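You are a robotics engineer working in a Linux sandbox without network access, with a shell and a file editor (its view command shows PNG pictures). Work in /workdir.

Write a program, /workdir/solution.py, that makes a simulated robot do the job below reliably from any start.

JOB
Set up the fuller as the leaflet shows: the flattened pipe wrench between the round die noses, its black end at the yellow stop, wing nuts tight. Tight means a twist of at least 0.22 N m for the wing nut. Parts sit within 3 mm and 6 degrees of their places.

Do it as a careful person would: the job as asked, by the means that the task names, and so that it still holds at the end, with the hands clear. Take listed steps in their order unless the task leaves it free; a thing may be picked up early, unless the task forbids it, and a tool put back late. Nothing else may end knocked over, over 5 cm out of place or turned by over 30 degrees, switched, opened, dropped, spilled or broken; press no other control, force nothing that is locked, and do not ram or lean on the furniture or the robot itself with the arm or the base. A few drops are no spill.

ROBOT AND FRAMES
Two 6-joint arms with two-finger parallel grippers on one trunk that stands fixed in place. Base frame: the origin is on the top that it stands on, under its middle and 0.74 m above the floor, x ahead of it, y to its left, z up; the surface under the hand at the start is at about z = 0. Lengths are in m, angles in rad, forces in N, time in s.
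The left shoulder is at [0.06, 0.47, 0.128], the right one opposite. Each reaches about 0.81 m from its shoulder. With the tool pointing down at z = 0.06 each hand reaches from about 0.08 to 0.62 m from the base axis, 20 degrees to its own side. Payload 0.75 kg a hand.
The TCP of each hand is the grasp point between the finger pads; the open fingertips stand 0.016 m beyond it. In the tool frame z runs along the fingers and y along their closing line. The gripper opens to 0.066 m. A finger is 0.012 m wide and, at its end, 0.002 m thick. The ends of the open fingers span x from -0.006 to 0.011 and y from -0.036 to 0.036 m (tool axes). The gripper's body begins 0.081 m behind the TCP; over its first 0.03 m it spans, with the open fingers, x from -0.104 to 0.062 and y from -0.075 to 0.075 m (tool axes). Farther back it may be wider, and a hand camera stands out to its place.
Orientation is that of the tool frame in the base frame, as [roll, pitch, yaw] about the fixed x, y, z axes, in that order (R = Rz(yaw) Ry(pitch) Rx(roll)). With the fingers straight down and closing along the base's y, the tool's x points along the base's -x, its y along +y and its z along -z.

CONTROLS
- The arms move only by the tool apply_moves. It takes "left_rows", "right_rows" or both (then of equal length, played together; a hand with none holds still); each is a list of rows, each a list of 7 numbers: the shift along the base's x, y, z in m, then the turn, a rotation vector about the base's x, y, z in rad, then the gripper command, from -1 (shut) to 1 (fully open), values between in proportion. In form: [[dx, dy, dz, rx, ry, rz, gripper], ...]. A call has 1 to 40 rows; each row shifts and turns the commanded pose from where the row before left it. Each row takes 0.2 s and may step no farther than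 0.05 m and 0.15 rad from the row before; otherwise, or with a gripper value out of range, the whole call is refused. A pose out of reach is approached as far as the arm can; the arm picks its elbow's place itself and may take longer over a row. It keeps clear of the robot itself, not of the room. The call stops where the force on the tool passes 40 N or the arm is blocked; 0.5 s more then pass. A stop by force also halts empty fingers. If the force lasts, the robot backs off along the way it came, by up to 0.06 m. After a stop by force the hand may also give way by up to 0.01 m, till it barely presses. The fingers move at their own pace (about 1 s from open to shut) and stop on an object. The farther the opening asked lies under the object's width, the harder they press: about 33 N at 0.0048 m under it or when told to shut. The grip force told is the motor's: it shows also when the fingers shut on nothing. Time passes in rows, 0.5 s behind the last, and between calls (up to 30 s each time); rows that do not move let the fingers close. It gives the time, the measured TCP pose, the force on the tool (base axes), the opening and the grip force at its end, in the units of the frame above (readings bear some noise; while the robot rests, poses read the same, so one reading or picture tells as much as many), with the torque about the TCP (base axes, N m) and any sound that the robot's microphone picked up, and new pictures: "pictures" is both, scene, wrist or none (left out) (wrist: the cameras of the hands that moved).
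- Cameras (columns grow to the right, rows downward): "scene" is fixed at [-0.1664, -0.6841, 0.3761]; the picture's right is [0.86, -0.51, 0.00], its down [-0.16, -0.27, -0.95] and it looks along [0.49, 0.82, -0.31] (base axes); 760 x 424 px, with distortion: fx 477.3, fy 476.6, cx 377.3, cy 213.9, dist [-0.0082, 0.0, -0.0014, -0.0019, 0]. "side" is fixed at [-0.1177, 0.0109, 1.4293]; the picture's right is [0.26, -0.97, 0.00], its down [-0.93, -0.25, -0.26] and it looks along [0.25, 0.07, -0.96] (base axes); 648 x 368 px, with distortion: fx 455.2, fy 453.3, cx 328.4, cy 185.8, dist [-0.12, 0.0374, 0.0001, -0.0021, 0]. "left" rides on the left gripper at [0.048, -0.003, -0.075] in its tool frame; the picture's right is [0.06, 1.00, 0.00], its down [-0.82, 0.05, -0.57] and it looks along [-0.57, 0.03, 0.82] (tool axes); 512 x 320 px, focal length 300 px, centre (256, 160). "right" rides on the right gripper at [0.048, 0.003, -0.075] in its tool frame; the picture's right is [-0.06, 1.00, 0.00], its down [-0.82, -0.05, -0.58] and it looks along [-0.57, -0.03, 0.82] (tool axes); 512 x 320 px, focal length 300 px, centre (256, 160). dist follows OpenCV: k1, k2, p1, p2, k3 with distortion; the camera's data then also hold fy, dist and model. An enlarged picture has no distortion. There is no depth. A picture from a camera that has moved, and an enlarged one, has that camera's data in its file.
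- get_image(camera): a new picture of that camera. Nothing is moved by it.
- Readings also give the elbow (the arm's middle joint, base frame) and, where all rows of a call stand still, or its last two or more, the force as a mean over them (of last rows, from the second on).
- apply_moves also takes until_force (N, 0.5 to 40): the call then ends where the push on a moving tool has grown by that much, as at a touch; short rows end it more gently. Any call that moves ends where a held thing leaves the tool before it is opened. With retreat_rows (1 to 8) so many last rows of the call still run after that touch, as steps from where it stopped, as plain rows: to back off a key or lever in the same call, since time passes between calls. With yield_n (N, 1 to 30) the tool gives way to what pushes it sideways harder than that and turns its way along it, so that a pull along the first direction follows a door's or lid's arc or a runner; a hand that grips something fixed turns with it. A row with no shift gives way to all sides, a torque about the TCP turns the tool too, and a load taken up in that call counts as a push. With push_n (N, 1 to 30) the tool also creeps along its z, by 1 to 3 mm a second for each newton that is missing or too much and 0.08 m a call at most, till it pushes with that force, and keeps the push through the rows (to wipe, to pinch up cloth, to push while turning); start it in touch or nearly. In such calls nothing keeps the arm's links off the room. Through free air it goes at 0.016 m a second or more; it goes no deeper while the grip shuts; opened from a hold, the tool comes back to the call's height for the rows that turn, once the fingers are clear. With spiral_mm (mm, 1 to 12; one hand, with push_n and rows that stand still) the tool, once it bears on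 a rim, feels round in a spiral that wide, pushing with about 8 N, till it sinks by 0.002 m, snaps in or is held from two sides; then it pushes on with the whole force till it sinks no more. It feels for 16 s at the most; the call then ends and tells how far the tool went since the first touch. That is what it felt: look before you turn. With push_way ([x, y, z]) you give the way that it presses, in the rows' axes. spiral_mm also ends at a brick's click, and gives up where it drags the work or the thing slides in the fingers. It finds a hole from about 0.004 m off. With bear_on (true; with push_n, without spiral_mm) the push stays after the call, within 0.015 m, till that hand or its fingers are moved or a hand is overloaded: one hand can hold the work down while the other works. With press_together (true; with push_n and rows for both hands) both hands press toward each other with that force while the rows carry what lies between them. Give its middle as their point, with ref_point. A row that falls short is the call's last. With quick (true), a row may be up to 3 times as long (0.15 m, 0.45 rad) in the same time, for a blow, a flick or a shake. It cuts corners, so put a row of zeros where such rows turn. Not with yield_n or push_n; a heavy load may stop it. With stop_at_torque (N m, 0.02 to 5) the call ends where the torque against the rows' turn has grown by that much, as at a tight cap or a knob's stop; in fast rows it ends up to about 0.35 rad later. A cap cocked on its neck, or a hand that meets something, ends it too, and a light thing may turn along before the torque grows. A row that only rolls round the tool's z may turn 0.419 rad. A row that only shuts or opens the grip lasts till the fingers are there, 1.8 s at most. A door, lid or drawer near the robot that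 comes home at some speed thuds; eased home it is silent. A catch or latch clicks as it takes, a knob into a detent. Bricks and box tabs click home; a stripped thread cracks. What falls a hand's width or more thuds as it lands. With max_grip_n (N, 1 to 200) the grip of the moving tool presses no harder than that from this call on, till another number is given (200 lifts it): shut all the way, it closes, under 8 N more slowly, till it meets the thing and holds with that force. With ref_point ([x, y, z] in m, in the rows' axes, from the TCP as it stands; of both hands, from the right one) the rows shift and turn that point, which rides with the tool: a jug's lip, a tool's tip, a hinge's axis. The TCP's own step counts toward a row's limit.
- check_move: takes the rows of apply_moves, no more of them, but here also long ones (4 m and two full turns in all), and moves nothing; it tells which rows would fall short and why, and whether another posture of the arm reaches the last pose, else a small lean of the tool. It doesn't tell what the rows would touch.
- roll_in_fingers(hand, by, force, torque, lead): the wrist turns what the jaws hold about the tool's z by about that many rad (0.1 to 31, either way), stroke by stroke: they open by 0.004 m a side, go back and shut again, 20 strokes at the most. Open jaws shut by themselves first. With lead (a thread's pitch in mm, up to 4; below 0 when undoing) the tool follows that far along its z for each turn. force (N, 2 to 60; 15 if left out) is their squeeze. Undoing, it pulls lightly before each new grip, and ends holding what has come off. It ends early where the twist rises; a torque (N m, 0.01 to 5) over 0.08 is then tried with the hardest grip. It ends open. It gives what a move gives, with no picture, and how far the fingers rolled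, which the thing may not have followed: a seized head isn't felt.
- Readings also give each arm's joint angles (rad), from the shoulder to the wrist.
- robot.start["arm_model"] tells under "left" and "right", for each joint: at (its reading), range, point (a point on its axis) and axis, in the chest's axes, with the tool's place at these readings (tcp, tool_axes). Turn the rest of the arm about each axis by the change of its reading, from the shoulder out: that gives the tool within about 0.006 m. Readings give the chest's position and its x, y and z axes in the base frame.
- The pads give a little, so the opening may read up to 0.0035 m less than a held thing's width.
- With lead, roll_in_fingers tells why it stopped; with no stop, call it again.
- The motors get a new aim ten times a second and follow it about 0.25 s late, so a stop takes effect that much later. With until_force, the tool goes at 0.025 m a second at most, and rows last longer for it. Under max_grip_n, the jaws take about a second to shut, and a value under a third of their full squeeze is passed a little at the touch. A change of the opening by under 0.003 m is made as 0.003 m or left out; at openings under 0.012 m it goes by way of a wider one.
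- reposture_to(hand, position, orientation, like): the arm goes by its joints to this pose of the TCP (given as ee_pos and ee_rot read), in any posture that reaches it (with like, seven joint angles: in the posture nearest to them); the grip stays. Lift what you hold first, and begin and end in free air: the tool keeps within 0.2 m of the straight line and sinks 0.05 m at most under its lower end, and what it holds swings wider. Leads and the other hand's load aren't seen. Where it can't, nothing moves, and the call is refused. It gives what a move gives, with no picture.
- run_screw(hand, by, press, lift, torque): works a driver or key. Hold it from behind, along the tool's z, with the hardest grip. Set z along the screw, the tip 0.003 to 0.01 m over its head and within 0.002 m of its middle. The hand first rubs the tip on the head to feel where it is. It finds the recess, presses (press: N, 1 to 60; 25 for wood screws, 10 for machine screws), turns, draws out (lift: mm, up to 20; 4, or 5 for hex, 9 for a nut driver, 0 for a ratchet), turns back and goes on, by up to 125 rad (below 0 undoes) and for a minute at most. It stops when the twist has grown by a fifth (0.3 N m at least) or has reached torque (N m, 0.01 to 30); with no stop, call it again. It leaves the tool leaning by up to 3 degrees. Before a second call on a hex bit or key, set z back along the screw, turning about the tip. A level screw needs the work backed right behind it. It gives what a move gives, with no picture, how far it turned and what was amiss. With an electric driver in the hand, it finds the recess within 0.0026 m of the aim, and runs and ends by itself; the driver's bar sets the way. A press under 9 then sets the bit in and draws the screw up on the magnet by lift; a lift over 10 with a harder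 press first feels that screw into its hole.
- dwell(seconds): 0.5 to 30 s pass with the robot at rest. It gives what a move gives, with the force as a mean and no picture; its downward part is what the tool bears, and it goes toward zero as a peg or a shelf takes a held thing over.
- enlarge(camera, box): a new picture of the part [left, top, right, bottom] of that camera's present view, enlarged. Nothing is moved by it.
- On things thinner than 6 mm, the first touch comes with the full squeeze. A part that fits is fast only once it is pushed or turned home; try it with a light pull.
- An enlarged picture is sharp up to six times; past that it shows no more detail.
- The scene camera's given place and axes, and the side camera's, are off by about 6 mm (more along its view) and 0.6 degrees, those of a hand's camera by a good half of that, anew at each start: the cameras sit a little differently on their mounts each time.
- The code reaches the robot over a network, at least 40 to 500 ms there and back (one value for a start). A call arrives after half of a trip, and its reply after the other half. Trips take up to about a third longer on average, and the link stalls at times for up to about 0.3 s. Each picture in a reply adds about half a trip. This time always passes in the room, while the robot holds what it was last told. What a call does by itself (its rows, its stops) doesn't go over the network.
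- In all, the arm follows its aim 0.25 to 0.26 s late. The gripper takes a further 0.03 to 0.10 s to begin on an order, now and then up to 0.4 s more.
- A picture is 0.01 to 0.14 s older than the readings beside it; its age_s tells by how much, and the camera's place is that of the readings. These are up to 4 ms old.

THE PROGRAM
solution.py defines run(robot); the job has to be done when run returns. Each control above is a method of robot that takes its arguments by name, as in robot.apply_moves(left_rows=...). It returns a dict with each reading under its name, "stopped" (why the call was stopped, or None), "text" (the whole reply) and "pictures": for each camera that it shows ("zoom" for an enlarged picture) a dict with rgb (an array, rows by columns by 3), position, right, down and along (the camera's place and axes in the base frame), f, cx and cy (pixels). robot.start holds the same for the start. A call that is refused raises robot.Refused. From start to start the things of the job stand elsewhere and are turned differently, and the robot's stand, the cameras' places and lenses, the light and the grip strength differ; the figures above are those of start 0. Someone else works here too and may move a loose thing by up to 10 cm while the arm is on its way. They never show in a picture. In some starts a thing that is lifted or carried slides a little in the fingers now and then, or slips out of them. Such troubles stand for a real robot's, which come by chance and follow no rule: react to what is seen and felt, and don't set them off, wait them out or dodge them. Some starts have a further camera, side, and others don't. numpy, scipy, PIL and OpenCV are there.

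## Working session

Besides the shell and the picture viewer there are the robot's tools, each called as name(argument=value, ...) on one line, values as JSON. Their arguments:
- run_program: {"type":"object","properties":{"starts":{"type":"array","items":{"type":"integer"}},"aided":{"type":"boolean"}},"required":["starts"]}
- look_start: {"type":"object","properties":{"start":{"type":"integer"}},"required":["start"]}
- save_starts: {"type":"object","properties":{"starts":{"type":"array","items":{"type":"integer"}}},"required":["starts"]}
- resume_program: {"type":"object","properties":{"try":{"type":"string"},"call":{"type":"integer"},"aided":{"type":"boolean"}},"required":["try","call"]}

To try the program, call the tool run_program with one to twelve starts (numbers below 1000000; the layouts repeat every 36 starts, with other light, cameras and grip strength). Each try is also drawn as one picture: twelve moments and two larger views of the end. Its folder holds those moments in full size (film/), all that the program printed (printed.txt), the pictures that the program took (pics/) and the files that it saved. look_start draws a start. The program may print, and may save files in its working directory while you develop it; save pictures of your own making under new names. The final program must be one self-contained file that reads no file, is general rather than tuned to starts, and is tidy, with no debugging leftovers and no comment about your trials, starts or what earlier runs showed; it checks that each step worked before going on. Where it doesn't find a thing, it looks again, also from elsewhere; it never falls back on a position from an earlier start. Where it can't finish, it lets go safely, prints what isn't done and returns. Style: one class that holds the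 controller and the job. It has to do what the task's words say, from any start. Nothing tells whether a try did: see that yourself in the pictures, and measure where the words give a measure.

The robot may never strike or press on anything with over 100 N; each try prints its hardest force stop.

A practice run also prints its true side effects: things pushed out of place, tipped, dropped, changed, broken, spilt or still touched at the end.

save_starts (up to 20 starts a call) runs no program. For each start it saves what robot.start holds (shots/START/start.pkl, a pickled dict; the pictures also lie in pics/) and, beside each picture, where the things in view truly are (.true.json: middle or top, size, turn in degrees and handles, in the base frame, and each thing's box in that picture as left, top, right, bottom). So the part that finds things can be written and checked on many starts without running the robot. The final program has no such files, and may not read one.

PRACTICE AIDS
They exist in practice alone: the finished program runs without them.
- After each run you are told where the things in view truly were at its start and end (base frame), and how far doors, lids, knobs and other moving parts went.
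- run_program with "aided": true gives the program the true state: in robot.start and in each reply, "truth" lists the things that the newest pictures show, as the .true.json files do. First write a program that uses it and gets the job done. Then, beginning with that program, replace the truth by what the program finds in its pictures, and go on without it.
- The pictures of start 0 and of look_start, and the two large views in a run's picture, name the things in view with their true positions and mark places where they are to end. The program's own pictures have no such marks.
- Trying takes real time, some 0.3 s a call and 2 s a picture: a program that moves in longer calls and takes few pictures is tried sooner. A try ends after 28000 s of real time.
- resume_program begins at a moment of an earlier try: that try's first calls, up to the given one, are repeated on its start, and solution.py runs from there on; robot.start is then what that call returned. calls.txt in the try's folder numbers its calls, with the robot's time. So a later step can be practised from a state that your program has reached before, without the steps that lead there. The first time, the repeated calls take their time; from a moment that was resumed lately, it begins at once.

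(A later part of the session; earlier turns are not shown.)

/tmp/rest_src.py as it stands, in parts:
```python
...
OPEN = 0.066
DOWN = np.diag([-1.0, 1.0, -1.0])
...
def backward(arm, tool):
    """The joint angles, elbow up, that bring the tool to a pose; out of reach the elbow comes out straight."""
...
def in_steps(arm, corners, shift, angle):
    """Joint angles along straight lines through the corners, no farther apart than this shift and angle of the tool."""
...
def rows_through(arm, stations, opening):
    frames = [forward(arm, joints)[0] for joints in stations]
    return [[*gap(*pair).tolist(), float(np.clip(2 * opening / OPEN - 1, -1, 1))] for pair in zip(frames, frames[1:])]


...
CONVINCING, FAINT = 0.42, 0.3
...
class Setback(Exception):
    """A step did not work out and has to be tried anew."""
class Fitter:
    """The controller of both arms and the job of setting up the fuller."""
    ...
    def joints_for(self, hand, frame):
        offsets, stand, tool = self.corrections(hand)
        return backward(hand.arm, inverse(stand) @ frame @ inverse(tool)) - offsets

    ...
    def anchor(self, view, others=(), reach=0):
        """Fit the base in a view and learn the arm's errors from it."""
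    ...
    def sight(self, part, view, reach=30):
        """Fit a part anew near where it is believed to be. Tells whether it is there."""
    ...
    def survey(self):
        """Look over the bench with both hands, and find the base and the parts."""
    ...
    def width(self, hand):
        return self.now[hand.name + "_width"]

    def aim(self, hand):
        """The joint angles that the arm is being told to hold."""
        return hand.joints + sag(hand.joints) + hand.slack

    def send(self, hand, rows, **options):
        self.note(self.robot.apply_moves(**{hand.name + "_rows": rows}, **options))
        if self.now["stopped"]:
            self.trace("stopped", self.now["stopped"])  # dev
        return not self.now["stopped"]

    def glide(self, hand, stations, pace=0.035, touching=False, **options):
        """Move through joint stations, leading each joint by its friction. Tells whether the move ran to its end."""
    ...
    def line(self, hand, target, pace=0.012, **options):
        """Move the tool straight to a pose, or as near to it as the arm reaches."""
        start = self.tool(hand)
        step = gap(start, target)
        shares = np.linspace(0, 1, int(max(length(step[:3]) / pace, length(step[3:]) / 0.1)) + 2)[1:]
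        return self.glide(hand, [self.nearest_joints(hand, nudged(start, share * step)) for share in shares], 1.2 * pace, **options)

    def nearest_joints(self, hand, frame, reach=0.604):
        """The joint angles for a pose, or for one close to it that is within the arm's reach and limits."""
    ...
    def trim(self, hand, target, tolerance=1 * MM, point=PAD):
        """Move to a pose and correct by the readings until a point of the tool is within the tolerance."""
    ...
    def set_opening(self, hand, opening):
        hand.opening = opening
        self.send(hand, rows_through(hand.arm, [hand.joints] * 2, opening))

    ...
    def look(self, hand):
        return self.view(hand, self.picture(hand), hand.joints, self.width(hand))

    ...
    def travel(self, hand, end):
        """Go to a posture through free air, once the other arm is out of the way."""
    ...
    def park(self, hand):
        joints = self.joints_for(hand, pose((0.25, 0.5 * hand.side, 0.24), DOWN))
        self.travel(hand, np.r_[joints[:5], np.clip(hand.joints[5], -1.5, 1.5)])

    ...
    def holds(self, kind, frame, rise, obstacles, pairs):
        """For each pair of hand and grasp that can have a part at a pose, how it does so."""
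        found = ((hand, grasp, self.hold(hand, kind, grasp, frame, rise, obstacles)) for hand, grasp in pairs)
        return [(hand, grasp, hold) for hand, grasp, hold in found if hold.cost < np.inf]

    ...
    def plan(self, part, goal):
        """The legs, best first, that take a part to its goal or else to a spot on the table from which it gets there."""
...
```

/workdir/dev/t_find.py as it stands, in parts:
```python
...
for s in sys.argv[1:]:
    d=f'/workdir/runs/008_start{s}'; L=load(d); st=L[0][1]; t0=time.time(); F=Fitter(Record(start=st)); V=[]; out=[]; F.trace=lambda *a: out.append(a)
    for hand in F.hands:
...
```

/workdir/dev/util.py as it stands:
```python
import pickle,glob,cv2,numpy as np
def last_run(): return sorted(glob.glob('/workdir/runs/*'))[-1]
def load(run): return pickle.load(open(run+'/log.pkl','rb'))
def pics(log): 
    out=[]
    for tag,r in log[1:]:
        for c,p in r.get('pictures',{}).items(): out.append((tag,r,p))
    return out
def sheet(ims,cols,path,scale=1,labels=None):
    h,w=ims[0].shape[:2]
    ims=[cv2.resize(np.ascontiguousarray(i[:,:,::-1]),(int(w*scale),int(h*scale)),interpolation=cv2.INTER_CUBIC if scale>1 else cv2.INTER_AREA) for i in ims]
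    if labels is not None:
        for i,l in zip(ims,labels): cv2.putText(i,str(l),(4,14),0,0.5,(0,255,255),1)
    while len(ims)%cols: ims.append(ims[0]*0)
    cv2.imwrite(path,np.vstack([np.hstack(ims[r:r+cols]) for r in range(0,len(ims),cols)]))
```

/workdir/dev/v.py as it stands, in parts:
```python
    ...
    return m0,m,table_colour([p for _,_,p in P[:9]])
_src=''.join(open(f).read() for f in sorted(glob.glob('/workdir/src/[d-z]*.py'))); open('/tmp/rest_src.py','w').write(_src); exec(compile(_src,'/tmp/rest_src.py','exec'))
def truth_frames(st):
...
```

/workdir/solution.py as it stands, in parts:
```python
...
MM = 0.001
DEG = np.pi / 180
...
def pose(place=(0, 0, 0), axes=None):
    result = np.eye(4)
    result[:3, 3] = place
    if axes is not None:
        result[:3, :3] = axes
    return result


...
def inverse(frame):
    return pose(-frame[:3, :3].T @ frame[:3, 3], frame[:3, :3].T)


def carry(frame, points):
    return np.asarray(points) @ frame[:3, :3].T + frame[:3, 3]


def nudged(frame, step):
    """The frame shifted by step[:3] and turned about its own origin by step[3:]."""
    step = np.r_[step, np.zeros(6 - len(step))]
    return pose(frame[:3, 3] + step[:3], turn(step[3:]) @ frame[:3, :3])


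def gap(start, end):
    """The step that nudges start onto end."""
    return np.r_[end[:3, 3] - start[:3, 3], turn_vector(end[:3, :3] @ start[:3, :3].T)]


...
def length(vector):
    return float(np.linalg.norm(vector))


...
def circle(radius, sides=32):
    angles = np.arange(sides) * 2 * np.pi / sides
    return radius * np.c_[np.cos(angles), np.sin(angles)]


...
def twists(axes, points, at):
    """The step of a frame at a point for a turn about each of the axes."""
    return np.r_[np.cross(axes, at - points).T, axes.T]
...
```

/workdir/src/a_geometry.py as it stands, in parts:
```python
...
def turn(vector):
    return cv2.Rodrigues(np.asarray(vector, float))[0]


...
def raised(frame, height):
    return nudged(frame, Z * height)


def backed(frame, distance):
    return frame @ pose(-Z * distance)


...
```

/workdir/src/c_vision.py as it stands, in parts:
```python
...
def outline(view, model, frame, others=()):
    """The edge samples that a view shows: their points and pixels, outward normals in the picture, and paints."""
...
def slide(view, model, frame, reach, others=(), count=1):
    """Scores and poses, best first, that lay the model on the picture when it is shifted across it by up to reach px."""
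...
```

```bash
cd /workdir && cat > src/j_handle.py <<'E'

    # ------------------------------------------------------------ taking and placing

    def pick(self, part, leg):
        hand, grasp = leg.hand, leg.grasp
        part.frame, hand.opening = leg.start.frame, OPEN
        planned = part.frame
        self.travel(hand, self.nearest_joints(hand, backed(planned @ grasp.frame, 0.07), 0.6))
        for distance, reach in ((0.03, 40), (0, 24), (0, 15)):
            if not self.sight(part, self.look(hand), reach):
                part.frame = None
                raise Setback("it is not where it was")
            if length(gap(planned, part.frame) * (1, 1, 0, 0, 0, 0.08)) > 0.025:
                raise Setback("it has moved")
            if distance == 0 and hand.opening != leg.start.opening:
                self.set_opening(hand, leg.start.opening)
            self.trim(hand, backed(part.frame @ grasp.frame, distance), 2 * MM if distance else 1.2 * MM)
        miss = gap(np.eye(4), inverse(part.frame @ grasp.frame) @ self.tool(hand) @ pose(PAD)) - np.r_[PAD, 0, 0, 0]
        self.set_opening(hand, 0)
        self.trace("grip", part.name, miss * 1e3, self.width(hand) * 1e3, grasp.width * 1e3)  # dev
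        if abs(self.width(hand) - grasp.width + 1.5 * MM) > 4 * MM:
            self.set_opening(hand, leg.start.opening)
            self.line(hand, backed(self.tool(hand), 0.04))
            raise Setback("the fingers did not close on it")
        hand.grasp = inverse(grasp.frame @ nudged(pose(PAD), miss * (1, 0, 1, 0, 1, 0)) @ pose(-PAD))
        hand.held, hand.pinch, part.frame, part.floor, part.goal, part.leeway = part, self.width(hand), None, 0.0, None, 1
        self.line(hand, raised(self.tool(hand), 0.028), 0.007)

    def load(self, hand):
        """The pose of the part that a hand holds."""
        if self.width(hand) < hand.pinch - 5 * MM:
            hand.held = None
            raise Setback("it slipped out of the fingers")
        return self.tool(hand) @ hand.grasp

    def measure(self, hand):
        """See how the part sits in the fingers, and how the hand stands to the base."""
        view, model = self.look(hand), hand.held.model
        expected, tool, others = self.load(hand), self.tool(hand), self.others()
        axes = tool[:3, :3]
        play = np.c_[np.r_[axes, 0 * axes], twists(axes.T, carry(tool, PAD), expected[:3, 3])] * np.r_[np.array([2.5, 0.4, 2]) * MM, np.array([0.7, 4, 0.7]) * DEG]
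        prior = np.linalg.inv(play @ play.T)
        starts = [expected] + [frame for _, frame in slide(view, model, expected, 24, others, 2)]
        found = max((fit(view, model, start, expected, prior, (12, 8, 5, 3, 2, 2), others) for start in starts), key=lambda one: one.support)
        self.snap(view, "held " + hand.held.name, model, found.frame, others, found.support, gap(inverse(tool) @ expected, inverse(tool) @ found.frame))  # dev
        if found.support > FAINT:
            hand.grasp = inverse(tool) @ found.frame
        others = self.others(self.base) + [(model, self.load(hand))]
        before = self.load(hand)  # dev
        anchored = self.anchor(view, others) or self.anchor(view, others, 30)
        self.snap(view, "base %s" % anchored, self.base.model, self.base.frame, others, getattr(view, "support", 0), gap(before, self.load(hand)))  # dev
        for part in self.parts:
            if part.goal is not None:
                part.frame = self.base.frame @ part.goal

    def steer(self, hand, frame, tolerance):
        """Bring the held part to a pose."""
        self.trim(hand, frame @ inverse(hand.grasp), tolerance, hand.grasp[:3, 3])

    def lower(self, hand, place):
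        """Let the held part down into a place, feeling round wherever it bears on a rim."""
        stuck = 0
        while stuck < 4:
            before = gap(place, self.load(hand))[2]
            self.line(hand, raised(place, max(before - 0.012, -0.004)) @ inverse(hand.grasp), 0.003, touching=True)
            height = gap(place, self.load(hand))[2]
            self.trace("lower", gap(place, self.load(hand)) * 1e3, np.array(self.now[hand.name + "_ft_force"]))  # dev
            if height < 1.5 * MM:
                return True
            if height > before - 5 * MM:
                stuck += 1
                self.measure(hand)
                self.send(hand, rows_through(hand.arm, [hand.joints] * 6, 0), push_n=6, spiral_mm=5, push_way=[0, 0, -1])
                hand.slack = np.zeros(6)
                self.trace("spiral", gap(place, self.load(hand)) * 1e3, self.now["text"][:400])  # dev
        return False

    def let_go(self, hand, opening):
        part = hand.held
        part.frame, hand.held = self.load(hand), None
        self.set_opening(hand, opening)
        self.line(hand, backed(self.tool(hand), 0.045))
        self.set_opening(hand, OPEN)

    def put(self, part, leg):
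        hand, local = leg.hand, inverse(self.base.frame) @ leg.end.frame
        entry = part.kind.entry if leg.goal is not None else 0
        aside = pose(-X * 2.5 * MM) if part.name == "wrench" else np.eye(4)
        self.measure(hand)
        self.travel(hand, self.nearest_joints(hand, raised(leg.end.frame, entry + 0.02) @ inverse(hand.grasp), 0.603))
        for height in (0.009, 0.005, 0.003) if entry else (0.005,):
            self.measure(hand)
            self.trace("hover", gap(self.base.frame @ local, self.load(hand)) * 1e3)  # dev
            self.steer(hand, raised(self.base.frame @ aside @ local, entry + height), 0.8 * MM)
        if part.name == "wing nut" and entry:
            self.screw_on(hand, self.base.frame @ local)
        else:
            self.lower(hand, self.base.frame @ aside @ local)
        if part.name == "wrench" and entry:
            self.line(hand, nudged(self.tool(hand), X * 6 * MM), 0.002, touching=True)
        self.measure(hand)
        self.trace("seated", gap(self.base.frame @ local, self.load(hand)) * 1e3)  # dev
        self.let_go(hand, leg.end.opening)
        part.floor = carry(local, part.model.corners)[:, 2].min()
        view = self.look(hand)
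        self.anchor(view, self.others(self.base))
        seen = self.sight(part, view, 15)
        self.trace("placed", seen, gap(self.base.frame @ local, part.frame) * 1e3)  # dev
        if leg.goal is not None:
            part.goal, part.leeway = leg.goal, 3
            part.frame = self.base.frame @ part.goal

    def screw_on(self, hand, place):
        self.checkpoint("nut")  # dev
        raise KeyboardInterrupt

    # ------------------------------------------------------------ the job

    def install(self, name):
        """Bring the parts of one kind to their places on the base."""
        kind = self.kinds[name]
        for attempt in range(6):
            parts = [part for part in self.parts if part.name == name]
            goals = [goal for goal in kind.goals if not any(part.goal is goal for part in parts)]
            if not goals:
                return True
            self.checkpoint(name)  # dev
            try:
                options = [(leg, part) for part in parts if part.goal is None and part.frame is not None for goal in goals for leg in self.plan(part, goal)[:1]]
                if not options:
                    return False
                leg, part = min(options, key=lambda option: option[0].cost)
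                self.trace("LEG", name, leg.hand.name, leg.cost, leg.goal is not None, np.degrees(np.arccos(-(leg.end.frame @ leg.grasp.frame)[2, 2].clip(-1, 1))))  # dev
                self.pick(part, leg)
                self.put(part, leg)
            except Setback as setback:
                self.trace("SETBACK", setback)  # dev
                return False
        return False

    def work(self):
        if not self.survey():
            self.trace("survey failed", [part.name for part in self.parts if part.frame is None])  # dev
        for name in self.kinds:
            if not self.install(name):
                print("Not done:", name)
                return
E
cat > src/z_run.py <<'E'


def run(robot):
    Fitter(robot).work()
E
cat > dev/hooks.py <<'E'


# ---- development hooks
import pickle, traceback, time, os
np.set_printoptions(linewidth=200, suppress=True, precision=1)
class Recorder:
    def __init__(self, robot):
        self.r, self.start, self.Refused, self.n = robot, robot.start, robot.Refused, 0
        self.log = [("start", {}, self.bare(robot.start))]
    def bare(self, reply):
        return {k: ({c: {a: b for a, b in p.items() if a != "rgb"} for c, p in v.items()} if k == "pictures" else v) for k, v in reply.items()}
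    def __getattr__(self, name):
        def call(**kw):
            self.n += 1
            reply = getattr(self.r, name)(**kw)
            self.log.append((name, kw, self.bare(reply)))
            return reply
        return call
def _trace(self, *words):
    with open("trace.txt", "a") as f:
        print("%d %.0fs" % (getattr(self.robot, "n", 0), self.now["t"]), *(("%.2f" % w) if isinstance(w, (float, np.floating)) else w for w in words), file=f)
def _snap(self, view, label, model, frame, others, score, step):
    self.trace("  " + label, float(score), step * 1e3)
    im = np.clip(255 * (np.clip(view.rgb, 0, 9) * np.array([.72, .6, .44])) ** 0.7, 0, 255).astype(np.uint8)[:, :, ::-1].copy()
    for u in outline(view, model, frame, others).pixels:
        cv2.circle(im, (int(u[0] * 16), int(u[1] * 16)), 8, (255, 0, 255), -1, cv2.LINE_AA, 4)
    cv2.putText(im, "%d %s %.2f" % (self.robot.n, label, score), (4, 312), 0, 0.55, (0, 255, 255), 1)
    cv2.imwrite("s%04d_%s.jpg" % (self.robot.n, label.replace(" ", "_")), im, [1, 88])
def _checkpoint(self, label):
    self.trace("CHECKPOINT", label)
    pickle.dump({k: v for k, v in vars(self).items() if k not in ("robot", "views", "now")}, open("c%04d.pkl" % self.robot.n, "wb"))
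Fitter.trace, Fitter.snap, Fitter.checkpoint = _trace, _snap, _checkpoint
def run(robot):
    rec = Recorder(robot); F = Fitter(rec); t0 = time.process_time()
    try:
        EXPERIMENT(F) if "EXPERIMENT" in globals() else F.work()
    except KeyboardInterrupt:
        pass
    except Exception:
        F.trace(traceback.format_exc()); print("CRASH", traceback.format_exc()[-300:])
    F.trace("END cpu", time.process_time() - t0)
    pickle.dump(rec.log, open("log.pkl", "wb"))
E
cat > dev/build.py <<'E'
import glob,sys,re
src=''.join(open(f).read() for f in sorted(glob.glob('/workdir/src/*.py')))
if 'final' in sys.argv:
    src=''.join(l for l in src.splitlines(True) if not l.rstrip().endswith('# dev'))
else:
    src+=open('/workdir/dev/hooks.py').read()
    for extra in sys.argv[1:]: src+='\n'+open(extra).read()
compile(src,'solution.py','exec'); open('/workdir/solution.py','w').write(src); print(len(src.splitlines()),'lines')
E
sed -i "s#glob.glob('/workdir/src/\[d-z\]\*.py')#glob.glob('/workdir/src/[d-y]*.py')#" dev/v.py
python3 dev/build.py && python3 -m pyflakes solution.py 2>&1 | head
```

```text
1338 lines
python3.13: No module named pyflakes
```

run_program(starts=[3,5,25,29])

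```text
start 3: the program ran to its end; ended at 178 s after 105 calls; force stops 0; side effects: none; picture: runs/010_start3/film.png
truly, at the start (base frame, m): short round-nosed die middle [0.25, -0.3, 0.021], turned -90.0 degrees; stock rest middle [0.163, 0.035, 0.023], turned -9.0 degrees; flattened pipe wrench middle [0.081, 0.245, 0.008], turned 21.0 degrees; die guide middle [0.269, 0.189, 0.013], turned -23.0 degrees; long round-nosed die middle [0.32, -0.38, 0.036], turned -90.0 degrees; spacer sleeve middle [-0.06, -0.34, 0.027], turned -139.0 degrees; spacer sleeve middle [0.186, -0.08, 0.027], turned 62.0 degrees; wing nut middle [0.098, -0.276, 0.012], turned -54.0 degrees; wing nut middle [0.193, -0.265, 0.012], turned -94.0 degrees; long flat die middle [0.32, -0.3, 0.036], turned -90.0 degrees; short flat die middle [0.25, -0.38, 0.021], turned -90.0 degrees; work gloves middle [0.611, 0.467, 0.013], turned -90.0 degrees; chain middle [0.61, -0.545, 0.025], turned -90.0 degrees; leaflet middle [0.492, -0.07, 0.133], turned -90.0 degrees
truly, at the end (base frame, m): short round-nosed die middle [0.28, -0.02, 0.029], turned -90.0 degrees; stock rest middle [0.18, -0.02, 0.035], turned -90.0 degrees; flattened pipe wrench middle [0.081, 0.245, 0.008], turned 21.0 degrees; die guide middle [0.269, 0.189, 0.013], turned -23.0 degrees; long round-nosed die middle [0.32, -0.38, 0.036], turned -90.0 degrees; spacer sleeve middle [-0.06, -0.34, 0.027], turned -139.0 degrees; spacer sleeve middle [0.186, -0.08, 0.027], turned 62.0 degrees; wing nut middle [0.098, -0.276, 0.012], turned -54.0 degrees; wing nut middle [0.193, -0.265, 0.012], turned -94.0 degrees; short flat die middle [0.25, -0.38, 0.021], turned -90.0 degrees; long flat die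 middle [0.32, -0.3, 0.036], turned -90.0 degrees; leaflet middle [0.492, -0.07, 0.133], turned -90.0 degrees; chain middle [0.61, -0.545, 0.025], turned -90.0 degrees
Not done: wrench

start 5: the program ran to its end; ended at 117 s after 76 calls; force stops 0; side effects: none; picture: runs/010_start5/film.png
truly, at the start (base frame, m): short round-nosed die middle [0.25, -0.3, 0.021], turned -90.0 degrees; stock rest middle [0.063, 0.22, 0.023], turned 165.0 degrees; flattened pipe wrench middle [0.196, 0.333, 0.008], turned 81.0 degrees; die guide middle [0.424, 0.205, 0.013], turned 134.0 degrees; long round-nosed die middle [0.32, -0.38, 0.036], turned -90.0 degrees; spacer sleeve middle [0.367, -0.216, 0.027], turned -119.0 degrees; spacer sleeve middle [0.231, -0.102, 0.027], turned 106.0 degrees; wing nut middle [0.141, -0.284, 0.012], turned -125.0 degrees; wing nut middle [0.153, -0.352, 0.012], turned -139.0 degrees; short flat die middle [0.25, -0.38, 0.021], turned -90.0 degrees; long flat die middle [0.32, -0.3, 0.036], turned -90.0 degrees; work gloves middle [0.611, 0.467, 0.013], turned -90.0 degrees; chain middle [0.61, -0.545, 0.025], turned -90.0 degrees
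truly, at the end (base frame, m): short round-nosed die middle [0.28, -0.02, 0.029], turned -90.0 degrees; stock rest middle [0.063, 0.22, 0.023], turned 165.0 degrees; flattened pipe wrench middle [0.196, 0.333, 0.008], turned 81.0 degrees; die guide middle [0.424, 0.205, 0.013], turned 134.0 degrees; long round-nosed die middle [0.32, -0.38, 0.036], turned -90.0 degrees; spacer sleeve middle [0.367, -0.216, 0.027], turned -119.0 degrees; spacer sleeve middle [0.231, -0.102, 0.027], turned 106.0 degrees; wing nut middle [0.141, -0.284, 0.012], turned -125.0 degrees; wing nut middle [0.153, -0.352, 0.012], turned -139.0 degrees; short flat die middle [0.25, -0.38, 0.021], turned -90.0 degrees; long flat die middle [0.32, -0.3, 0.036], turned -90.0 degrees; chain middle [0.61, -0.545, 0.025], turned -90.0 degrees; work gloves middle [0.611, 0.467, 0.013], turned -90.0 degrees
Not done: stock rest

start 25: the program ran to its end; ended at 394 s after 189 calls; force stops 0; side effects: none; picture: runs/010_start25/film.png
truly, at the start (base frame, m): short round-nosed die middle [0.3, -0.25, 0.021], turned -90.0 degrees; stock rest middle [0.232, 0.118, 0.023], turned 178.0 degrees; flattened pipe wrench middle [0.15, 0.256, 0.008], turned 29.0 degrees; die guide middle [0.362, 0.427, 0.013], turned -128.0 degrees; long round-nosed die middle [0.37, -0.33, 0.036], turned -90.0 degrees; spacer sleeve middle [0.19, 0.0, 0.027], turned 20.0 degrees; spacer sleeve middle [0.245, -0.119, 0.027], turned -8.0 degrees; wing nut middle [0.09, -0.198, 0.012], turned -107.0 degrees; wing nut middle [0.139, -0.308, 0.012], turned 47.0 degrees; short flat die middle [0.3, -0.33, 0.021], turned -90.0 degrees; long flat die middle [0.37, -0.25, 0.036], turned -90.0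 degrees; work gloves middle [0.661, 0.517, 0.013], turned -90.0 degrees; chain middle [0.66, -0.495, 0.025], turned -90.0 degrees
truly, at the end (base frame, m): short round-nosed die middle [0.33, 0.03, 0.029], turned -90.0 degrees; stock rest middle [0.229, 0.032, 0.038], turned 90.0 degrees; flattened pipe wrench middle [0.26, 0.028, 0.059], turned -88.0 degrees; die guide middle [0.362, 0.427, 0.013], turned -128.0 degrees; long round-nosed die middle [0.37, -0.33, 0.036], turned -90.0 degrees; spacer sleeve middle [0.189, 0.002, 0.028], turned 21.0 degrees; spacer sleeve middle [0.33, -0.046, 0.039], turned -16.0 degrees; wing nut middle [0.09, -0.198, 0.012], turned -107.0 degrees; wing nut middle [0.139, -0.308, 0.012], turned 47.0 degrees; short flat die middle [0.3, -0.33, 0.021], turned -90.0 degrees; long flat die middle [0.37, -0.25, 0.036], turned -90.0 degrees; leaflet middle [0.578, 0.068, 0.133], turned -77.0 degrees
Not done: sleeve

start 29: the program ran to its end; ended at 371 s after 184 calls; force stops 0; side effects: none; picture: runs/010_start29/film.png
truly, at the start (base frame, m): short round-nosed die middle [0.3, -0.25, 0.021], turned -90.0 degrees; stock rest middle [0.408, 0.203, 0.023], turned -7.0 degrees; flattened pipe wrench middle [0.227, 0.334, 0.008], turned 130.0 degrees; die guide middle [0.138, 0.094, 0.013], turned -97.0 degrees; long round-nosed die middle [0.37, -0.33, 0.036], turned -90.0 degrees; spacer sleeve middle [0.216, 0.185, 0.027], turned 96.0 degrees; spacer sleeve middle [0.174, -0.199, 0.027], turned -75.0 degrees; wing nut middle [0.122, -0.185, 0.012], turned 58.0 degrees; wing nut middle [0.136, -0.298, 0.012], turned -69.0 degrees; long flat die middle [0.37, -0.25, 0.036], turned -90.0 degrees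; short flat die middle [0.3, -0.33, 0.021], turned -90.0 degrees; leaflet middle [0.577, -0.088, 0.133], turned -88.0 degrees
truly, at the end (base frame, m): short round-nosed die middle [0.33, 0.03, 0.029], turned 90.0 degrees; stock rest middle [0.23, 0.029, 0.035], turned 90.0 degrees; flattened pipe wrench middle [0.267, 0.019, 0.054], turned -90.0 degrees; die guide middle [0.138, 0.094, 0.013], turned -97.0 degrees; long round-nosed die middle [0.37, -0.33, 0.036], turned -90.0 degrees; spacer sleeve middle [0.216, 0.185, 0.027], turned 96.0 degrees; spacer sleeve middle [0.33, -0.045, 0.039], turned -75.0 degrees; wing nut middle [0.122, -0.185, 0.012], turned 58.0 degrees; wing nut middle [0.136, -0.298, 0.012], turned -69.0 degrees; long flat die middle [0.37, -0.25, 0.036], turned -90.0 degrees; leaflet middle [0.577, -0.088, 0.133], turned -88.0 degrees; short flat die middle [0.3, -0.33, 0.021], turned -90.0 degrees
Not done: sleeve
```

```bash
cd /workdir/runs && head -8 010_start3/trace.txt | cut -c1-200; tail -5 010_start3/trace.txt | cut -c1-300; echo; tail -6 010_start5/trace.txt | cut -c1-300; echo; cut -c1-330 010_start29/trace.txt
```

```text
30 60s rack 0.45
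30 60s guide [0.56, 0.19]
30 60s wrench [0.47]
30 60s stock rest [0.39]
30 60s wing nut [0.49, 0.48]
30 60s sleeve [0.54, 0.42, 0.2, 0.19]
30 60s CHECKPOINT short die
30 60s LEG short die right 0.38 True 0.00
103 175s refused left hand would fall short: row 4, 5, 6 (row 4: the arm would meet the robot's body; short by 0.097 m and 0.349 rad; no clear posture reaches the last pose from here; it does with the tool turned by [-0.105, 0.244, -0.017] rad about the base axes)
104 175s refused left hand would fall short: row 4, 5, 6, 7, 8, 9 (row 4: the arm would meet the robot's body; short by 0.07 m and 0.122 rad; no clear posture reaches the last pose from here; it does with the tool turned by [-0.105, 0.244, -0.017] rad about the base axes)
105 175s refused left hand would fall short: row 4, 5, 6, 7, 8 (row 4: the arm would meet the robot's body; short by 0.082 m and 0.175 rad; no clear posture reaches the last pose from here; it does with the tool turned by [-0.105, 0.244, -0.017] rad about the base axes)
105 175s SETBACK no way there
105 175s END cpu 22.69

73 116s refused left hand would fall short: row 6, 7, 8 (row 6: the arm would meet the robot's body; short by 0.053 m and 0.227 rad; no clear posture reaches the last pose from here; it does with the tool turned by [-0.122, 0.227, 0.0] rad about the base axes)
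74 116s refused left hand would fall short: row 6, 7, 8 (row 6: the arm would meet the robot's body; short by 0.053 m and 0.244 rad; no clear posture reaches the last pose from here; it does with the tool turned by [-0.122, 0.227, 0.0] rad about the base axes)
75 116s refused left hand would fall short: row 6, 7, 8 (row 6: the arm would meet the robot's body; short by 0.053 m and 0.244 rad; no clear posture reaches the last pose from here; it does with the tool turned by [-0.122, 0.227, 0.0] rad about the base axes)
76 116s refused left hand would fall short: row 6, 7, 8 (row 6: the arm would meet the robot's body; short by 0.053 m and 0.244 rad; no clear posture reaches the last pose from here; it does with the tool turned by [-0.122, 0.227, 0.0] rad about the base axes)
76 116s SETBACK no way there
76 116s END cpu 15.19

30 67s rack 0.47
30 67s guide [0.52, 0.2, 0.15, 0.06]
30 67s wrench [0.53]
30 67s stock rest [0.31]
30 67s wing nut [0.5, 0.49]
30 67s sleeve [0.39, 0.25, 0.2, 0.18]
30 67s survey failed ['sleeve']
30 67s CHECKPOINT short die
30 67s LEG short die right 0.98 True 0.00
33 90s   sight short die 0.68 [-0.3  0.8  0.5 -0.3  0.2  4.5]
35 93s   sight short die 0.62 [-0.3  0.5 -0.2  0.1  0.1 -0.4]
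38 98s   sight short die 0.46 [ 0.1 -0.  -0.2  0.7 -0.2  1.2]
39 100s grip short die [-0.9 -0.1  0.7 -1.4 -0.1 -4.8] 13.50 14.00
41 103s   held short die 0.47 [-0.9 -0.1  0.2 -1.  -9.9  1.8]
41 103s   base False 0.00 [0. 0. 0. 0. 0. 0.]
44 114s   held short die 0.55 [-0.3  0.   0.6  0.3 -0.9  5.9]
44 114s   base True 0.43 [ 0.8 -1.  -1.2 -2.1  1.3  0.6]
44 114s hover [ -2.5  -0.1  25.1 -18.6  11.3  -0.3]
46 116s   held short die 0.52 [ 0.   0.   0.1 -0.9  1.1  3. ]
46 116s   base False 0.41 [0. 0. 0. 0. 0. 0.]
46 116s hover [-0.2 -0.1 21.9  1.2 -6.1 -0.8]
51 123s   held short die 0.52 [ 0.   0.  -0.1  0.6  0.5  0.4]
51 123s   base False 0.41 [0. 0. 0. 0. 0. 0.]
51 123s hover [ 2.9 -0.7 17.7 -3.  -3.4 -5.2]
56 130s lower [-0.6 -0.5 -0.4  1.3  1.5 -2.4] [ 3.3  5.4 -0.2]
57 131s   held short die 0.50 [-0.3  0.   0.1  0.4 -6.8 -2.8]
57 131s   base False 0.38 [0. 0. 0. 0. 0. 0.]
57 131s seated [-0.6 -0.8 -0.5 -5.4  1.8  0.5]
61 138s   sight short die 0.52 [ -0.1   0.5   0.8  -0.    0.1 -14.1]
61 138s placed True [ -0.6  -0.3   0.3  -5.5   2.  -13.6]
61 138s CHECKPOINT stock rest
61 138s LEG stock rest left 0.15 True 0.00
67 158s   sight stock rest 0.54 [ 0.3  1.3 -0.5 -3.3 -0.6 -6.7]
69 161s   sight stock rest 0.56 [-0.3  0.   0.  -0.3 -0.7 -1.5]
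73 167s   sight stock rest 0.39 [-0.1  0.1  0.1  1.4 -1.2 -1.4]
75 170s grip stock rest [ 0.3 -0.7  1.  -0.4 -2.8 -1. ] 13.80 14.00
77 173s   held stock rest 0.44 [ 0.8  0.2  0.4 -6.  -1.4  2.4]
77 173s   base False 0.34 [0. 0. 0. 0. 0. 0.]
77 173s tight route 0.52
80 182s   held stock rest 0.40 [ 0.1  0.  -0.  -0.4  3.3  0. ]
80 182s   base True 0.48 [ 0.4 -0.2  0.1 -0.5 -0.8 -1.7]
80 182s hover [ 0.7 -1.1 33.7  6.3 -6.8 -2.3]
85 188s   held stock rest 0.41 [-0.  -0.  -0.   0.3 -1.4 -0.6]
85 188s   base True 0.47 [ 0.1 -0.  -0.   0.3 -0.2 -0.5]
85 188s hover [-0.2 -0.7 21.9 -8.5 -3.4  0.9]
88 192s   held stock rest 0.39 [-0.  -0.   0.   1.  -0.   0.9]
88 192s   base True 0.47 [-0.1 -0.1  0.1 -0.1  0.  -0.4]
88 192s hover [ 0.7  0.4 16.9  0.3  5.3 -0.1]
93 199s lower [ 1.7 -1.8 11.3 -3.1 -5.3  7.7] [ 0.  -0.9 10.5]
94 200s   held stock rest 0.38 [ 0.  -0.  -0.1  1.3 -0.3  1.5]
94 200s   base True 0.49 [ 0.  -0.  -0.1  0.2 -0.2 -0. ]
95 208s stopped stopped in row 5 (left hand): it sank and bears again, or is held from two sides; the commanded pose is now the measured one
95 208s spiral [ 1.  -0.8 -0.2 -5.7 -5.6 10.2] t: 207.6
left_ee_pos: [0.2348, 0.028, 0.0493]
left_ee_rot: [3.1, -0.037, 1.55]
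left_ft_force: [-0.2, -2.6, 1.9]
left_mean force: [-0.89, 1.66, 6.7]
left_moment: [-0.04, 0.14, 0.0]
left_width: 0.0138
left_grip_force: 30.0
left_joint angles: [1.216, 0.517, 0.0, 1.431, -0.056, 1.213, -0.358]
left_elbow: [0.1292, 0.282, 0.3589]
right_ee_pos: [0.2478, -0.4967, 0.2448]
right_ee_rot: [3.131, -0.008, 1.48
96 209s lower [  1.1  -0.9  -0.2 -12.   -5.    3.7] [ 2.  -4.7 11.2]
97 210s   held stock rest 0.37 [ 0.4 -0.1 -0.4  3.4  4.6 -1. ]
97 210s   base True 0.42 [-0.1 -0.1 -0.1 -0.   0.1 -0.2]
97 210s seated [ 0.8 -0.7  0.1 -7.4 -1.5  4.8]
101 216s   sight stock rest 0.48 [-0.3 -0.3 -0.2  0.4  2.5 -1.4]
101 216s placed True [ 0.7 -1.  -0.1 -7.1  1.1  2.9]
101 216s CHECKPOINT wrench
101 216s LEG wrench left 0.71 True 0.00
104 223s   sight wrench 0.45 [-0.4  2.5  0.2 -5.4  6.5  7.5]
107 228s   sight wrench 0.45 [-0.2 -0.4 -0.8 -5.4  5.1  1.2]
111 233s   sight wrench 0.38 [-0.2  0.1 -0.8  1.1 -4.4  0.2]
112 235s grip wrench [-0.2  0.7  1.  -0.7 -6.4 -1.6] 23.90 24.00
114 238s   held wrench 0.69 [-0.3  0.1  1.1 -0.3  3.5  1.2]
114 238s   base False 0.00 [0. 0. 0. 0. 0. 0.]
117 247s   held wrench 0.68 [-0.7  0.   0.  -0.2 -2.5  0.9]
117 247s   base False 0.00 [0. 0. 0. 0. 0. 0.]
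117 247s hover [-0.8 -0.2 32.  15.7  5.8 -2.6]
122 253s   held wrench 0.61 [ 0.  -0.  -0.2 -0.9 -3.3  0.3]
122 253s   base False 0.00 [0. 0. 0. 0. 0. 0.]
122 253s hover [-2.6 -0.5 22.2  2.9 -0.6  1.2]
127 259s   held wrench 0.58 [ 0.7  0.  -0.1 -0.1 -1.   0.9]
127 259s   base False 0.00 [0. 0. 0. 0. 0. 0.]
127 259s hover [-2.4 -0.5 20.7 -4.3 -3.  -5.3]
132 266s lower [ 0.6 -1.7  5.9 -7.  -3.4 -1.2] [-0.1 -0.9 -2.4]
133 267s lower [ 1.5 -0.3 -1.7 -6.9 -3.9 -0. ] [-0.8 -0.2  0.6]
135 270s   held wrench 0.50 [ -0.7   0.   -0.5  -0.4 -21.4  -2.2]
135 270s   base False 0.00 [0. 0. 0. 0. 0. 0.]
135 270s seated [  1.4  -0.5  -1.2  -3.9 -21.5  -1.1]
139 276s   sight wrench 0.40 [-1.  -0.3  1.4  0.8  2.5  2.7]
139 276s placed True [  0.4  -0.8   0.1  -3.1 -19.1   1.6]
139 276s CHECKPOINT sleeve
139 276s LEG sleeve right 0.00 True 0.00
144 291s   sight sleeve 0.51 [-0.1  1.3 -0.   6.2 -0.7  1.2]
146 294s   sight sleeve 0.51 [-0.   0.1  0.5  3.  -2.2 -0. ]
152 302s   sight sleeve 0.41 [-0.2  0.1 -0.7 -0.8  0.9 -5.2]
153 304s grip sleeve [-0.4  0.4 -1.1 -2.6 -4.1  2.7] 20.80 22.00
155 307s   held sleeve 0.33 [ 0.4 -0.2  0.2  1.9  1.  -0.1]
155 307s   base False 0.36 [0. 0. 0. 0. 0. 0.]
158 312s   held sleeve 0.57 [ 0.2  0.1 -0.1 -1.9  2.8  0.1]
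158 312s   base True 0.52 [ 0.1 -0.1 -0.1 -0.6 -0.4  0.5]
158 312s hover [  1.1  -0.7 102.    2.    3.7 -10.1]
163 319s   held sleeve 0.62 [ 0.   0.  -0.1 -1.1 -0.5  0.1]
163 319s   base True 0.54 [ 0.1  0.1 -0.   0.2 -1.   0.6]
163 319s hover [-0.4  0.4 86.8 -1.7 -0.6  2.6]
168 325s   held sleeve 0.63 [ 0.   0.   0.  -0.1  0.3  0.1]
168 325s   base True 0.55 [-0.   0.  -0.1  0.1 -0.1  0.2]
168 325s hover [ 1.7 -0.  87.8  1.9 -3.9  0.6]
173 332s lower [ 1.1  1.3 74.3  4.2 -4.1 -0.9] [2.4 4.  0.8]
174 334s lower [-0.3 -0.4 64.4  2.1  2.   1.4] [-2.3 -2.  -1.8]
175 336s lower [ 0.2  0.4 59.2  4.7  0.5  1.6] [-0.8 -0.4  1.8]
176 338s lower [ 0.1  0.3 55.2  4.7  0.5  1.8] [0.8 0.2 2.2]
177 339s   held sleeve 0.56 [-0.   0.  -0.1 -0.9 -1.6  0.1]
177 339s   base True 0.50 [ 0.4 -0.1 -0.1  0.2 -1.1  0.1]
178 361s spiral [  0.2   1.4  -2.5  31.7 -14.7  15.3] t: 360.6
left_ee_pos: [0.2369, 0.5046, 0.2423]
left_ee_rot: [3.107, 0.05, -1.86]
left_ft_force: [0.8, -0.7, 0.9]
left_mean force: [0.08, 0.21, 0.0]
left_moment: [-0.01, -0.02, 0.01]
left_width: 0.066
left_grip_force: 0.1
left_joint angles: [-0.127, -0.585, 0.0, 2.053, -0.059, 1.686, 1.148]
left_elbow: [-0.0551, 0.4553, 0.4111]
right_ee_pos: [0.3316, -0.0409, 0.0626]
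right_ee_rot: [3.126, 0.046, -2
179 362s lower [-0.4  0.4 -2.7  6.9 -2.  -0.3] [-4.1 -3.5 11.3]
180 363s   held sleeve 0.31 [ 1.2  0.  -0.4 -0.8 19.7  0. ]
180 363s   base True 0.46 [ 0.7 -0.2 -0.2  0.7 -1.8 -0.4]
180 363s seated [ -0.3  -1.   -2.5 -10.7   7.9  -0.9]
184 370s   sight sleeve 0.19 [ -0.4  -0.3   2.5   1.9  -2.  -12.9]
184 370s placed False [ -0.3  -1.   -2.5 -10.7   7.9  -0.8]
184 370s CHECKPOINT sleeve
184 370s END cpu 31.06
```

```bash
cd /workdir && cat > dev/sheet.py <<'E'
import sys,glob,cv2,numpy as np,os
# usage: sheet.py rundir pattern-or-call-range ...  -> /tmp/s.jpg
fs=[]; cols=3; sc=1
for a in sys.argv[1:]:
    if a.startswith('c='): cols=int(a[2:])
    elif a.startswith('s='): sc=float(a[2:])
    elif os.path.isdir('/workdir/runs/'+a): d='/workdir/runs/'+a
    elif a.replace('-','').isdigit():
        lo,hi=(a.split('-')*2)[:2]; fs+=[f for f in sorted(glob.glob(d+'/s*.jpg')) if int(lo)<=int(os.path.basename(f)[1:5])<=int(hi)]
    else: fs+=sorted(glob.glob(d+'/'+a))
ims=[cv2.resize(cv2.imread(f),(int(512*sc),int(320*sc)),interpolation=cv2.INTER_CUBIC if sc>1 else cv2.INTER_AREA) for f in fs]
while len(ims)%cols: ims.append(ims[0]*0)
cv2.imwrite('/tmp/s.jpg',np.vstack([np.hstack(ims[r:r+cols]) for r in range(0,len(ims),cols)]),[1,90]); print(len(fs))
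E
python3 dev/sheet.py 010_start29 35 51 88 107 127 139 168 184; sed -n '/LEG stock/,$p' runs/010_start25/trace.txt | grep -v '^left\|^right' | cut -c1-200 | grep -v 'sight\|CHECK' | head -50
```

```text
12
62 123s LEG stock rest left 0.81 True 10.00
74 144s grip stock rest [-0.1 -0.8 -0.6  2.9 -3.2 -7.8] 13.60 14.00
76 147s   held stock rest 0.44 [-0.6  0.   0.1 -0.6 -9.  -0.4]
76 147s   base True 0.45 [ 0.  -0.8  1.3 -0.5 -4.1 -5.3]
79 153s   held stock rest 0.43 [0.1 0.  0.  0.9 1.3 0.2]
79 153s   base True 0.59 [-0.6 -0.5 -0.1  0.1  1.7  0. ]
79 153s hover [ 1.1 -1.9 35.7 -4.5  8.5  2. ]
82 156s   held stock rest 0.42 [ 0.  -0.   0.  -0.   0.4 -0.4]
82 156s   base True 0.51 [ 0.1  0.2 -0.3  0.5  0.1 -0.2]
82 156s hover [-0.   0.7 20.3 -0.4 -2.1 -3.3]
87 161s   held stock rest 0.40 [-0.   0.   0.   0.5 -0.2  0.7]
87 161s   base True 0.48 [ 0.2  0.   0.1 -0.2 -0.5  0.1]
87 161s hover [ 0.1 -0.1 15.5  1.1 -0.2  0.8]
88 162s lower [ 0.1 -0.8  8.6 -8.8 -4.3 -2.8] [ 0.7 -2.2  2.9]
89 164s lower [ 0.2 -0.6  0.1 -8.9 -0.3  1.4] [0.1 1.3 0.9]
90 165s   held stock rest 0.41 [ 0.7  0.  -0.5 -1.5  9.2 -0.7]
90 165s   base True 0.47 [-0.3 -0.1  0.   0.3  0.4  0. ]
90 165s seated [-0.1  0.1  0.4  0.6 -1.3  2.4]
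94 170s placed True [-0.3 -0.1  0.  -2.5 -1.  -0.2]
94 170s LEG wrench left 0.58 True 0.00
105 185s grip wrench [ 0.6  0.5  0.6 -3.1  1.9  8.9] 24.20 24.00
107 187s   held wrench 0.49 [ 0.5  0.1  0.3 -1.7  4.6  1.6]
107 187s   base False 0.00 [0. 0. 0. 0. 0. 0.]
107 187s tight route 0.63
110 196s   held wrench 0.51 [ 0.  -0.  -0.2  2.3  2.8  1.1]
110 196s   base False 0.00 [0. 0. 0. 0. 0. 0.]
110 196s hover [ 0.4 -1.7 35.2  8.5  3.8 -9.6]
115 201s   held wrench 0.52 [ 0.1  0.  -0.3  0.7  2.7  0.5]
115 201s   base False 0.00 [0. 0. 0. 0. 0. 0.]
115 201s hover [-2.4  0.1 22.1  6.   3.3 -1.5]
120 205s   held wrench 0.51 [ 0.1 -0.1 -0.1  0.2  1.2 -0.2]
120 205s   base False 0.00 [0. 0. 0. 0. 0. 0.]
120 205s hover [-4.5  0.1 20.7  4.1 -1.7  3.6]
123 209s lower [-0.2  1.3  8.6 -2.8  0.1 -1.7] [ 0.3 -1.8  0.1]
124 211s lower [  0.5   0.1   6.6 -10.   -3.    0.4] [1.8 0.4 9.6]
125 211s   held wrench 0.49 [ -0.5   0.1   0.9  -3.6 -39.8  10.5]
125 211s   base False 0.00 [0. 0. 0. 0. 0. 0.]
126 228s spiral [ 3.5 -4.5  5.3  0.  53.9 -7. ] t: 228.5
127 230s lower [  3.7  -5.1   5.8 -26.  -17.3   0.8] [ 1.2 -2.2 13. ]
128 231s   held wrench 0.46 [ -0.1   0.2   0.2  -4.7 -48.2   9.4]
128 231s   base False 0.00 [0. 0. 0. 0. 0. 0.]
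129 247s spiral [ -6.3   0.4   6.  -23.9  20.2  37.9] t: 246.6
130 248s lower [ -4.5  -1.    6.3 -19.5  -0.5   4.9] [-4.1  8.  11.4]
131 249s   held wrench 0.48 [ -0.4  -0.1   0.4  -2.1 -26.9  -4.8]
131 249s   base False 0.00 [0. 0. 0. 0. 0. 0.]
132 266s spiral [ -4.1  -5.4   6.    0.1  35.4 -58.5] t: 266.3
133 268s lower [ -1.2  -6.4   5.9  -8.3  -8.1 -24.5] [-1.5  1.9 20.5]
134 269s   held wrench 0.45 [ -0.5   0.3   0.4  -8.1 -42.4  21.5]
134 269s   base False 0.00 [0. 0. 0. 0. 0. 0.]
135 286s spiral [-4.   2.4  5.5 -8.8 28.5 64.4] t: 285.9
```

View /tmp/s.jpg

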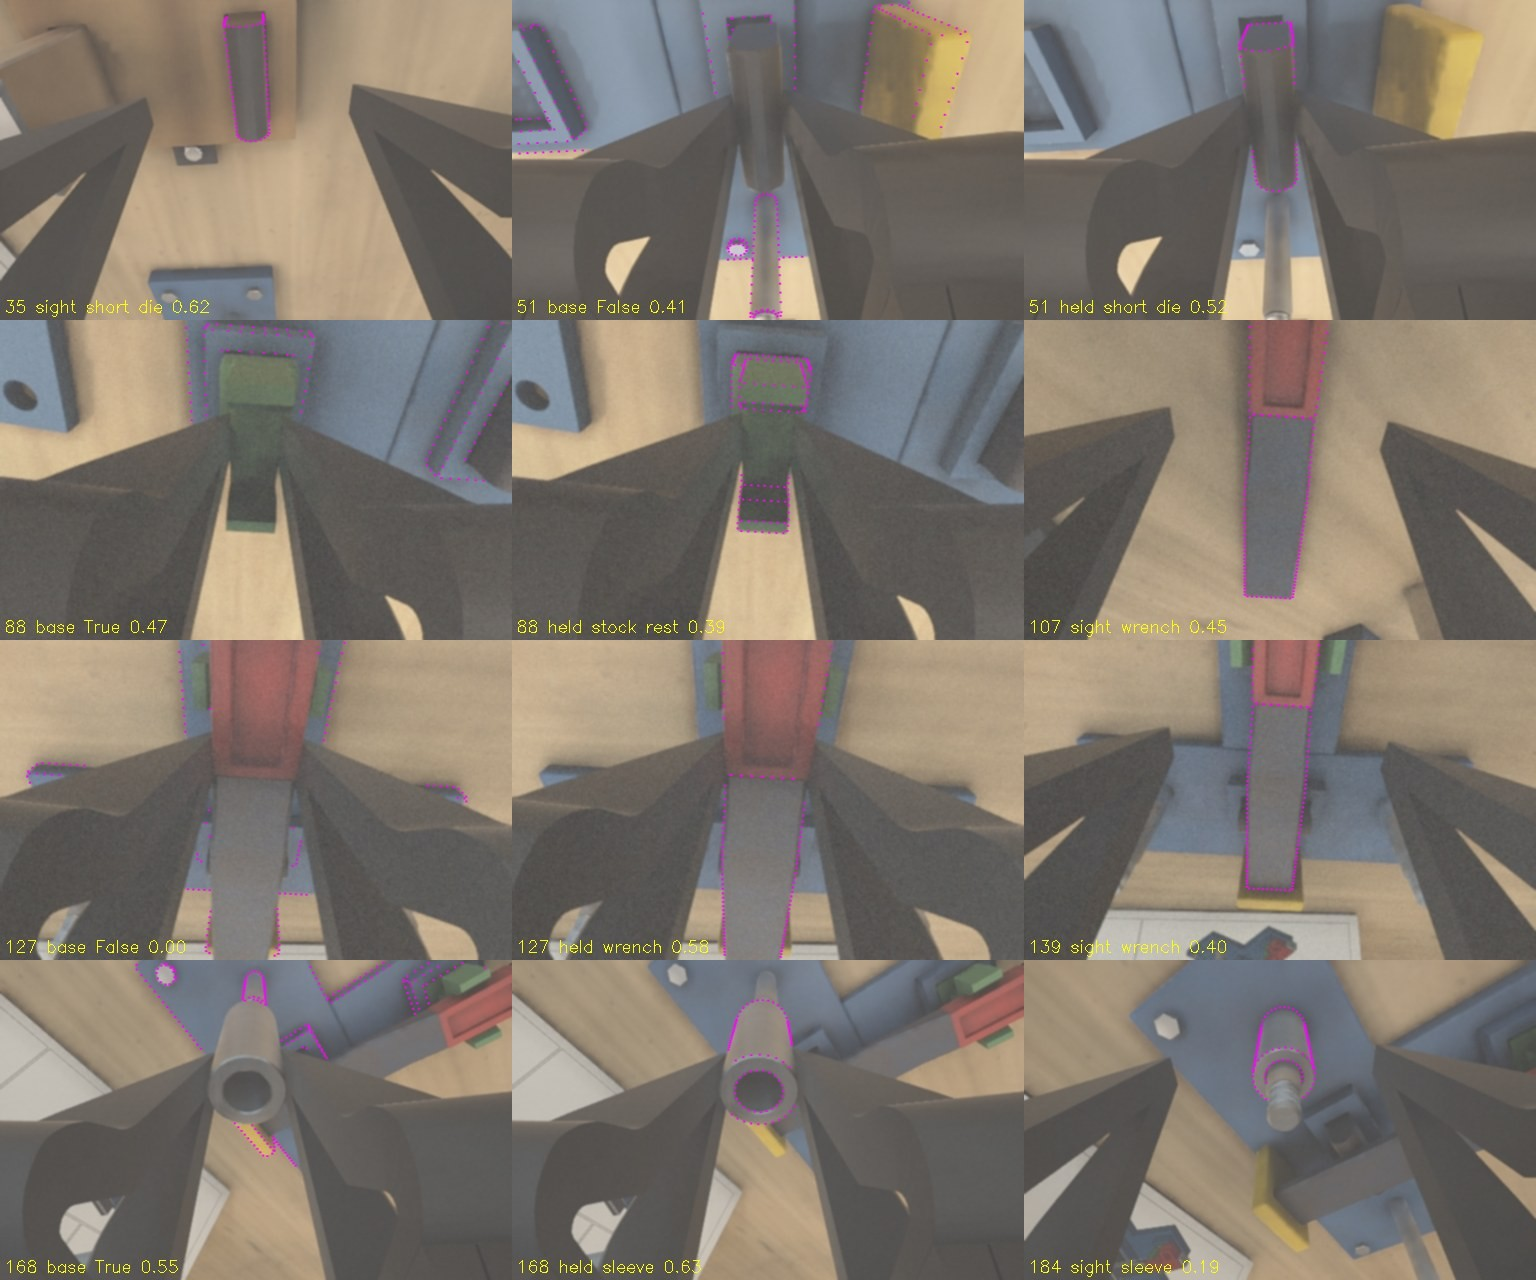

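```bash
cd /workdir && cat > dev/x_keep.py <<'E'
import re
def EXPERIMENT(F):
    rng=np.random.default_rng(int(F.now['left_ee_pos'][0]*1e4)); out=[]
    for hand in F.hands:
        F.line(hand, raised(F.tool(hand), max(0.3 - F.tool(hand)[2, 3], 0)), 0.03); F.park(hand)
    pics={}
    for hand in F.hands:
        for k in range(170):
            y=rng.uniform(-0.08,0.36)*hand.side; z=rng.uniform(0.015,0.2) if k%3 else rng.uniform(0.015,0.06)
            az=rng.uniform(0,2*np.pi); tilt=rng.uniform(0,45)*DEG*(k%2)
            Rm=turn(tilt*np.array([np.cos(az),np.sin(az),0]))@turn(Z*rng.uniform(-np.pi,np.pi))@DOWN
            Q=[]
            for x in np.arange(0.27,-0.1,-0.01):
                q=backward(hand.arm,pose((x,y,z),Rm))
                if q[2]<0.35 or (np.minimum(q-hand.arm.limits[:,0],hand.arm.limits[:,1]-q)<0.1).any() or (Q and abs(q-Q[-1]).max()>.4):
                    if Q: break
                    continue
                Q.append(q)
            if len(Q)<8: continue
            lead=in_steps(hand.arm,[F.aim(hand),Q[0]],0.15,0.7); Q=(lead+Q[1:])[:41]
            t=F.robot.check_move(**{hand.name+'_rows':rows_through(hand.arm,Q,OPEN)})['text']
            out.append((hand.name,np.array(Q),len(lead),t))
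    pickle.dump((out,{h.name:h.arm for h in F.hands}),open('keep.pkl','wb'))
    hand=F.hands[1]
    for k,roll in enumerate((0,1.57)):
        q=F.joints_for(hand,pose((0.2,-0.3,0.16),DOWN)); q[5]=roll; F.glide(hand,[q])
        F.robot.enlarge(camera='scene',box=[250,0,650,300])
E
python3 dev/build.py dev/x_keep.py
```

```text
1366 lines
```

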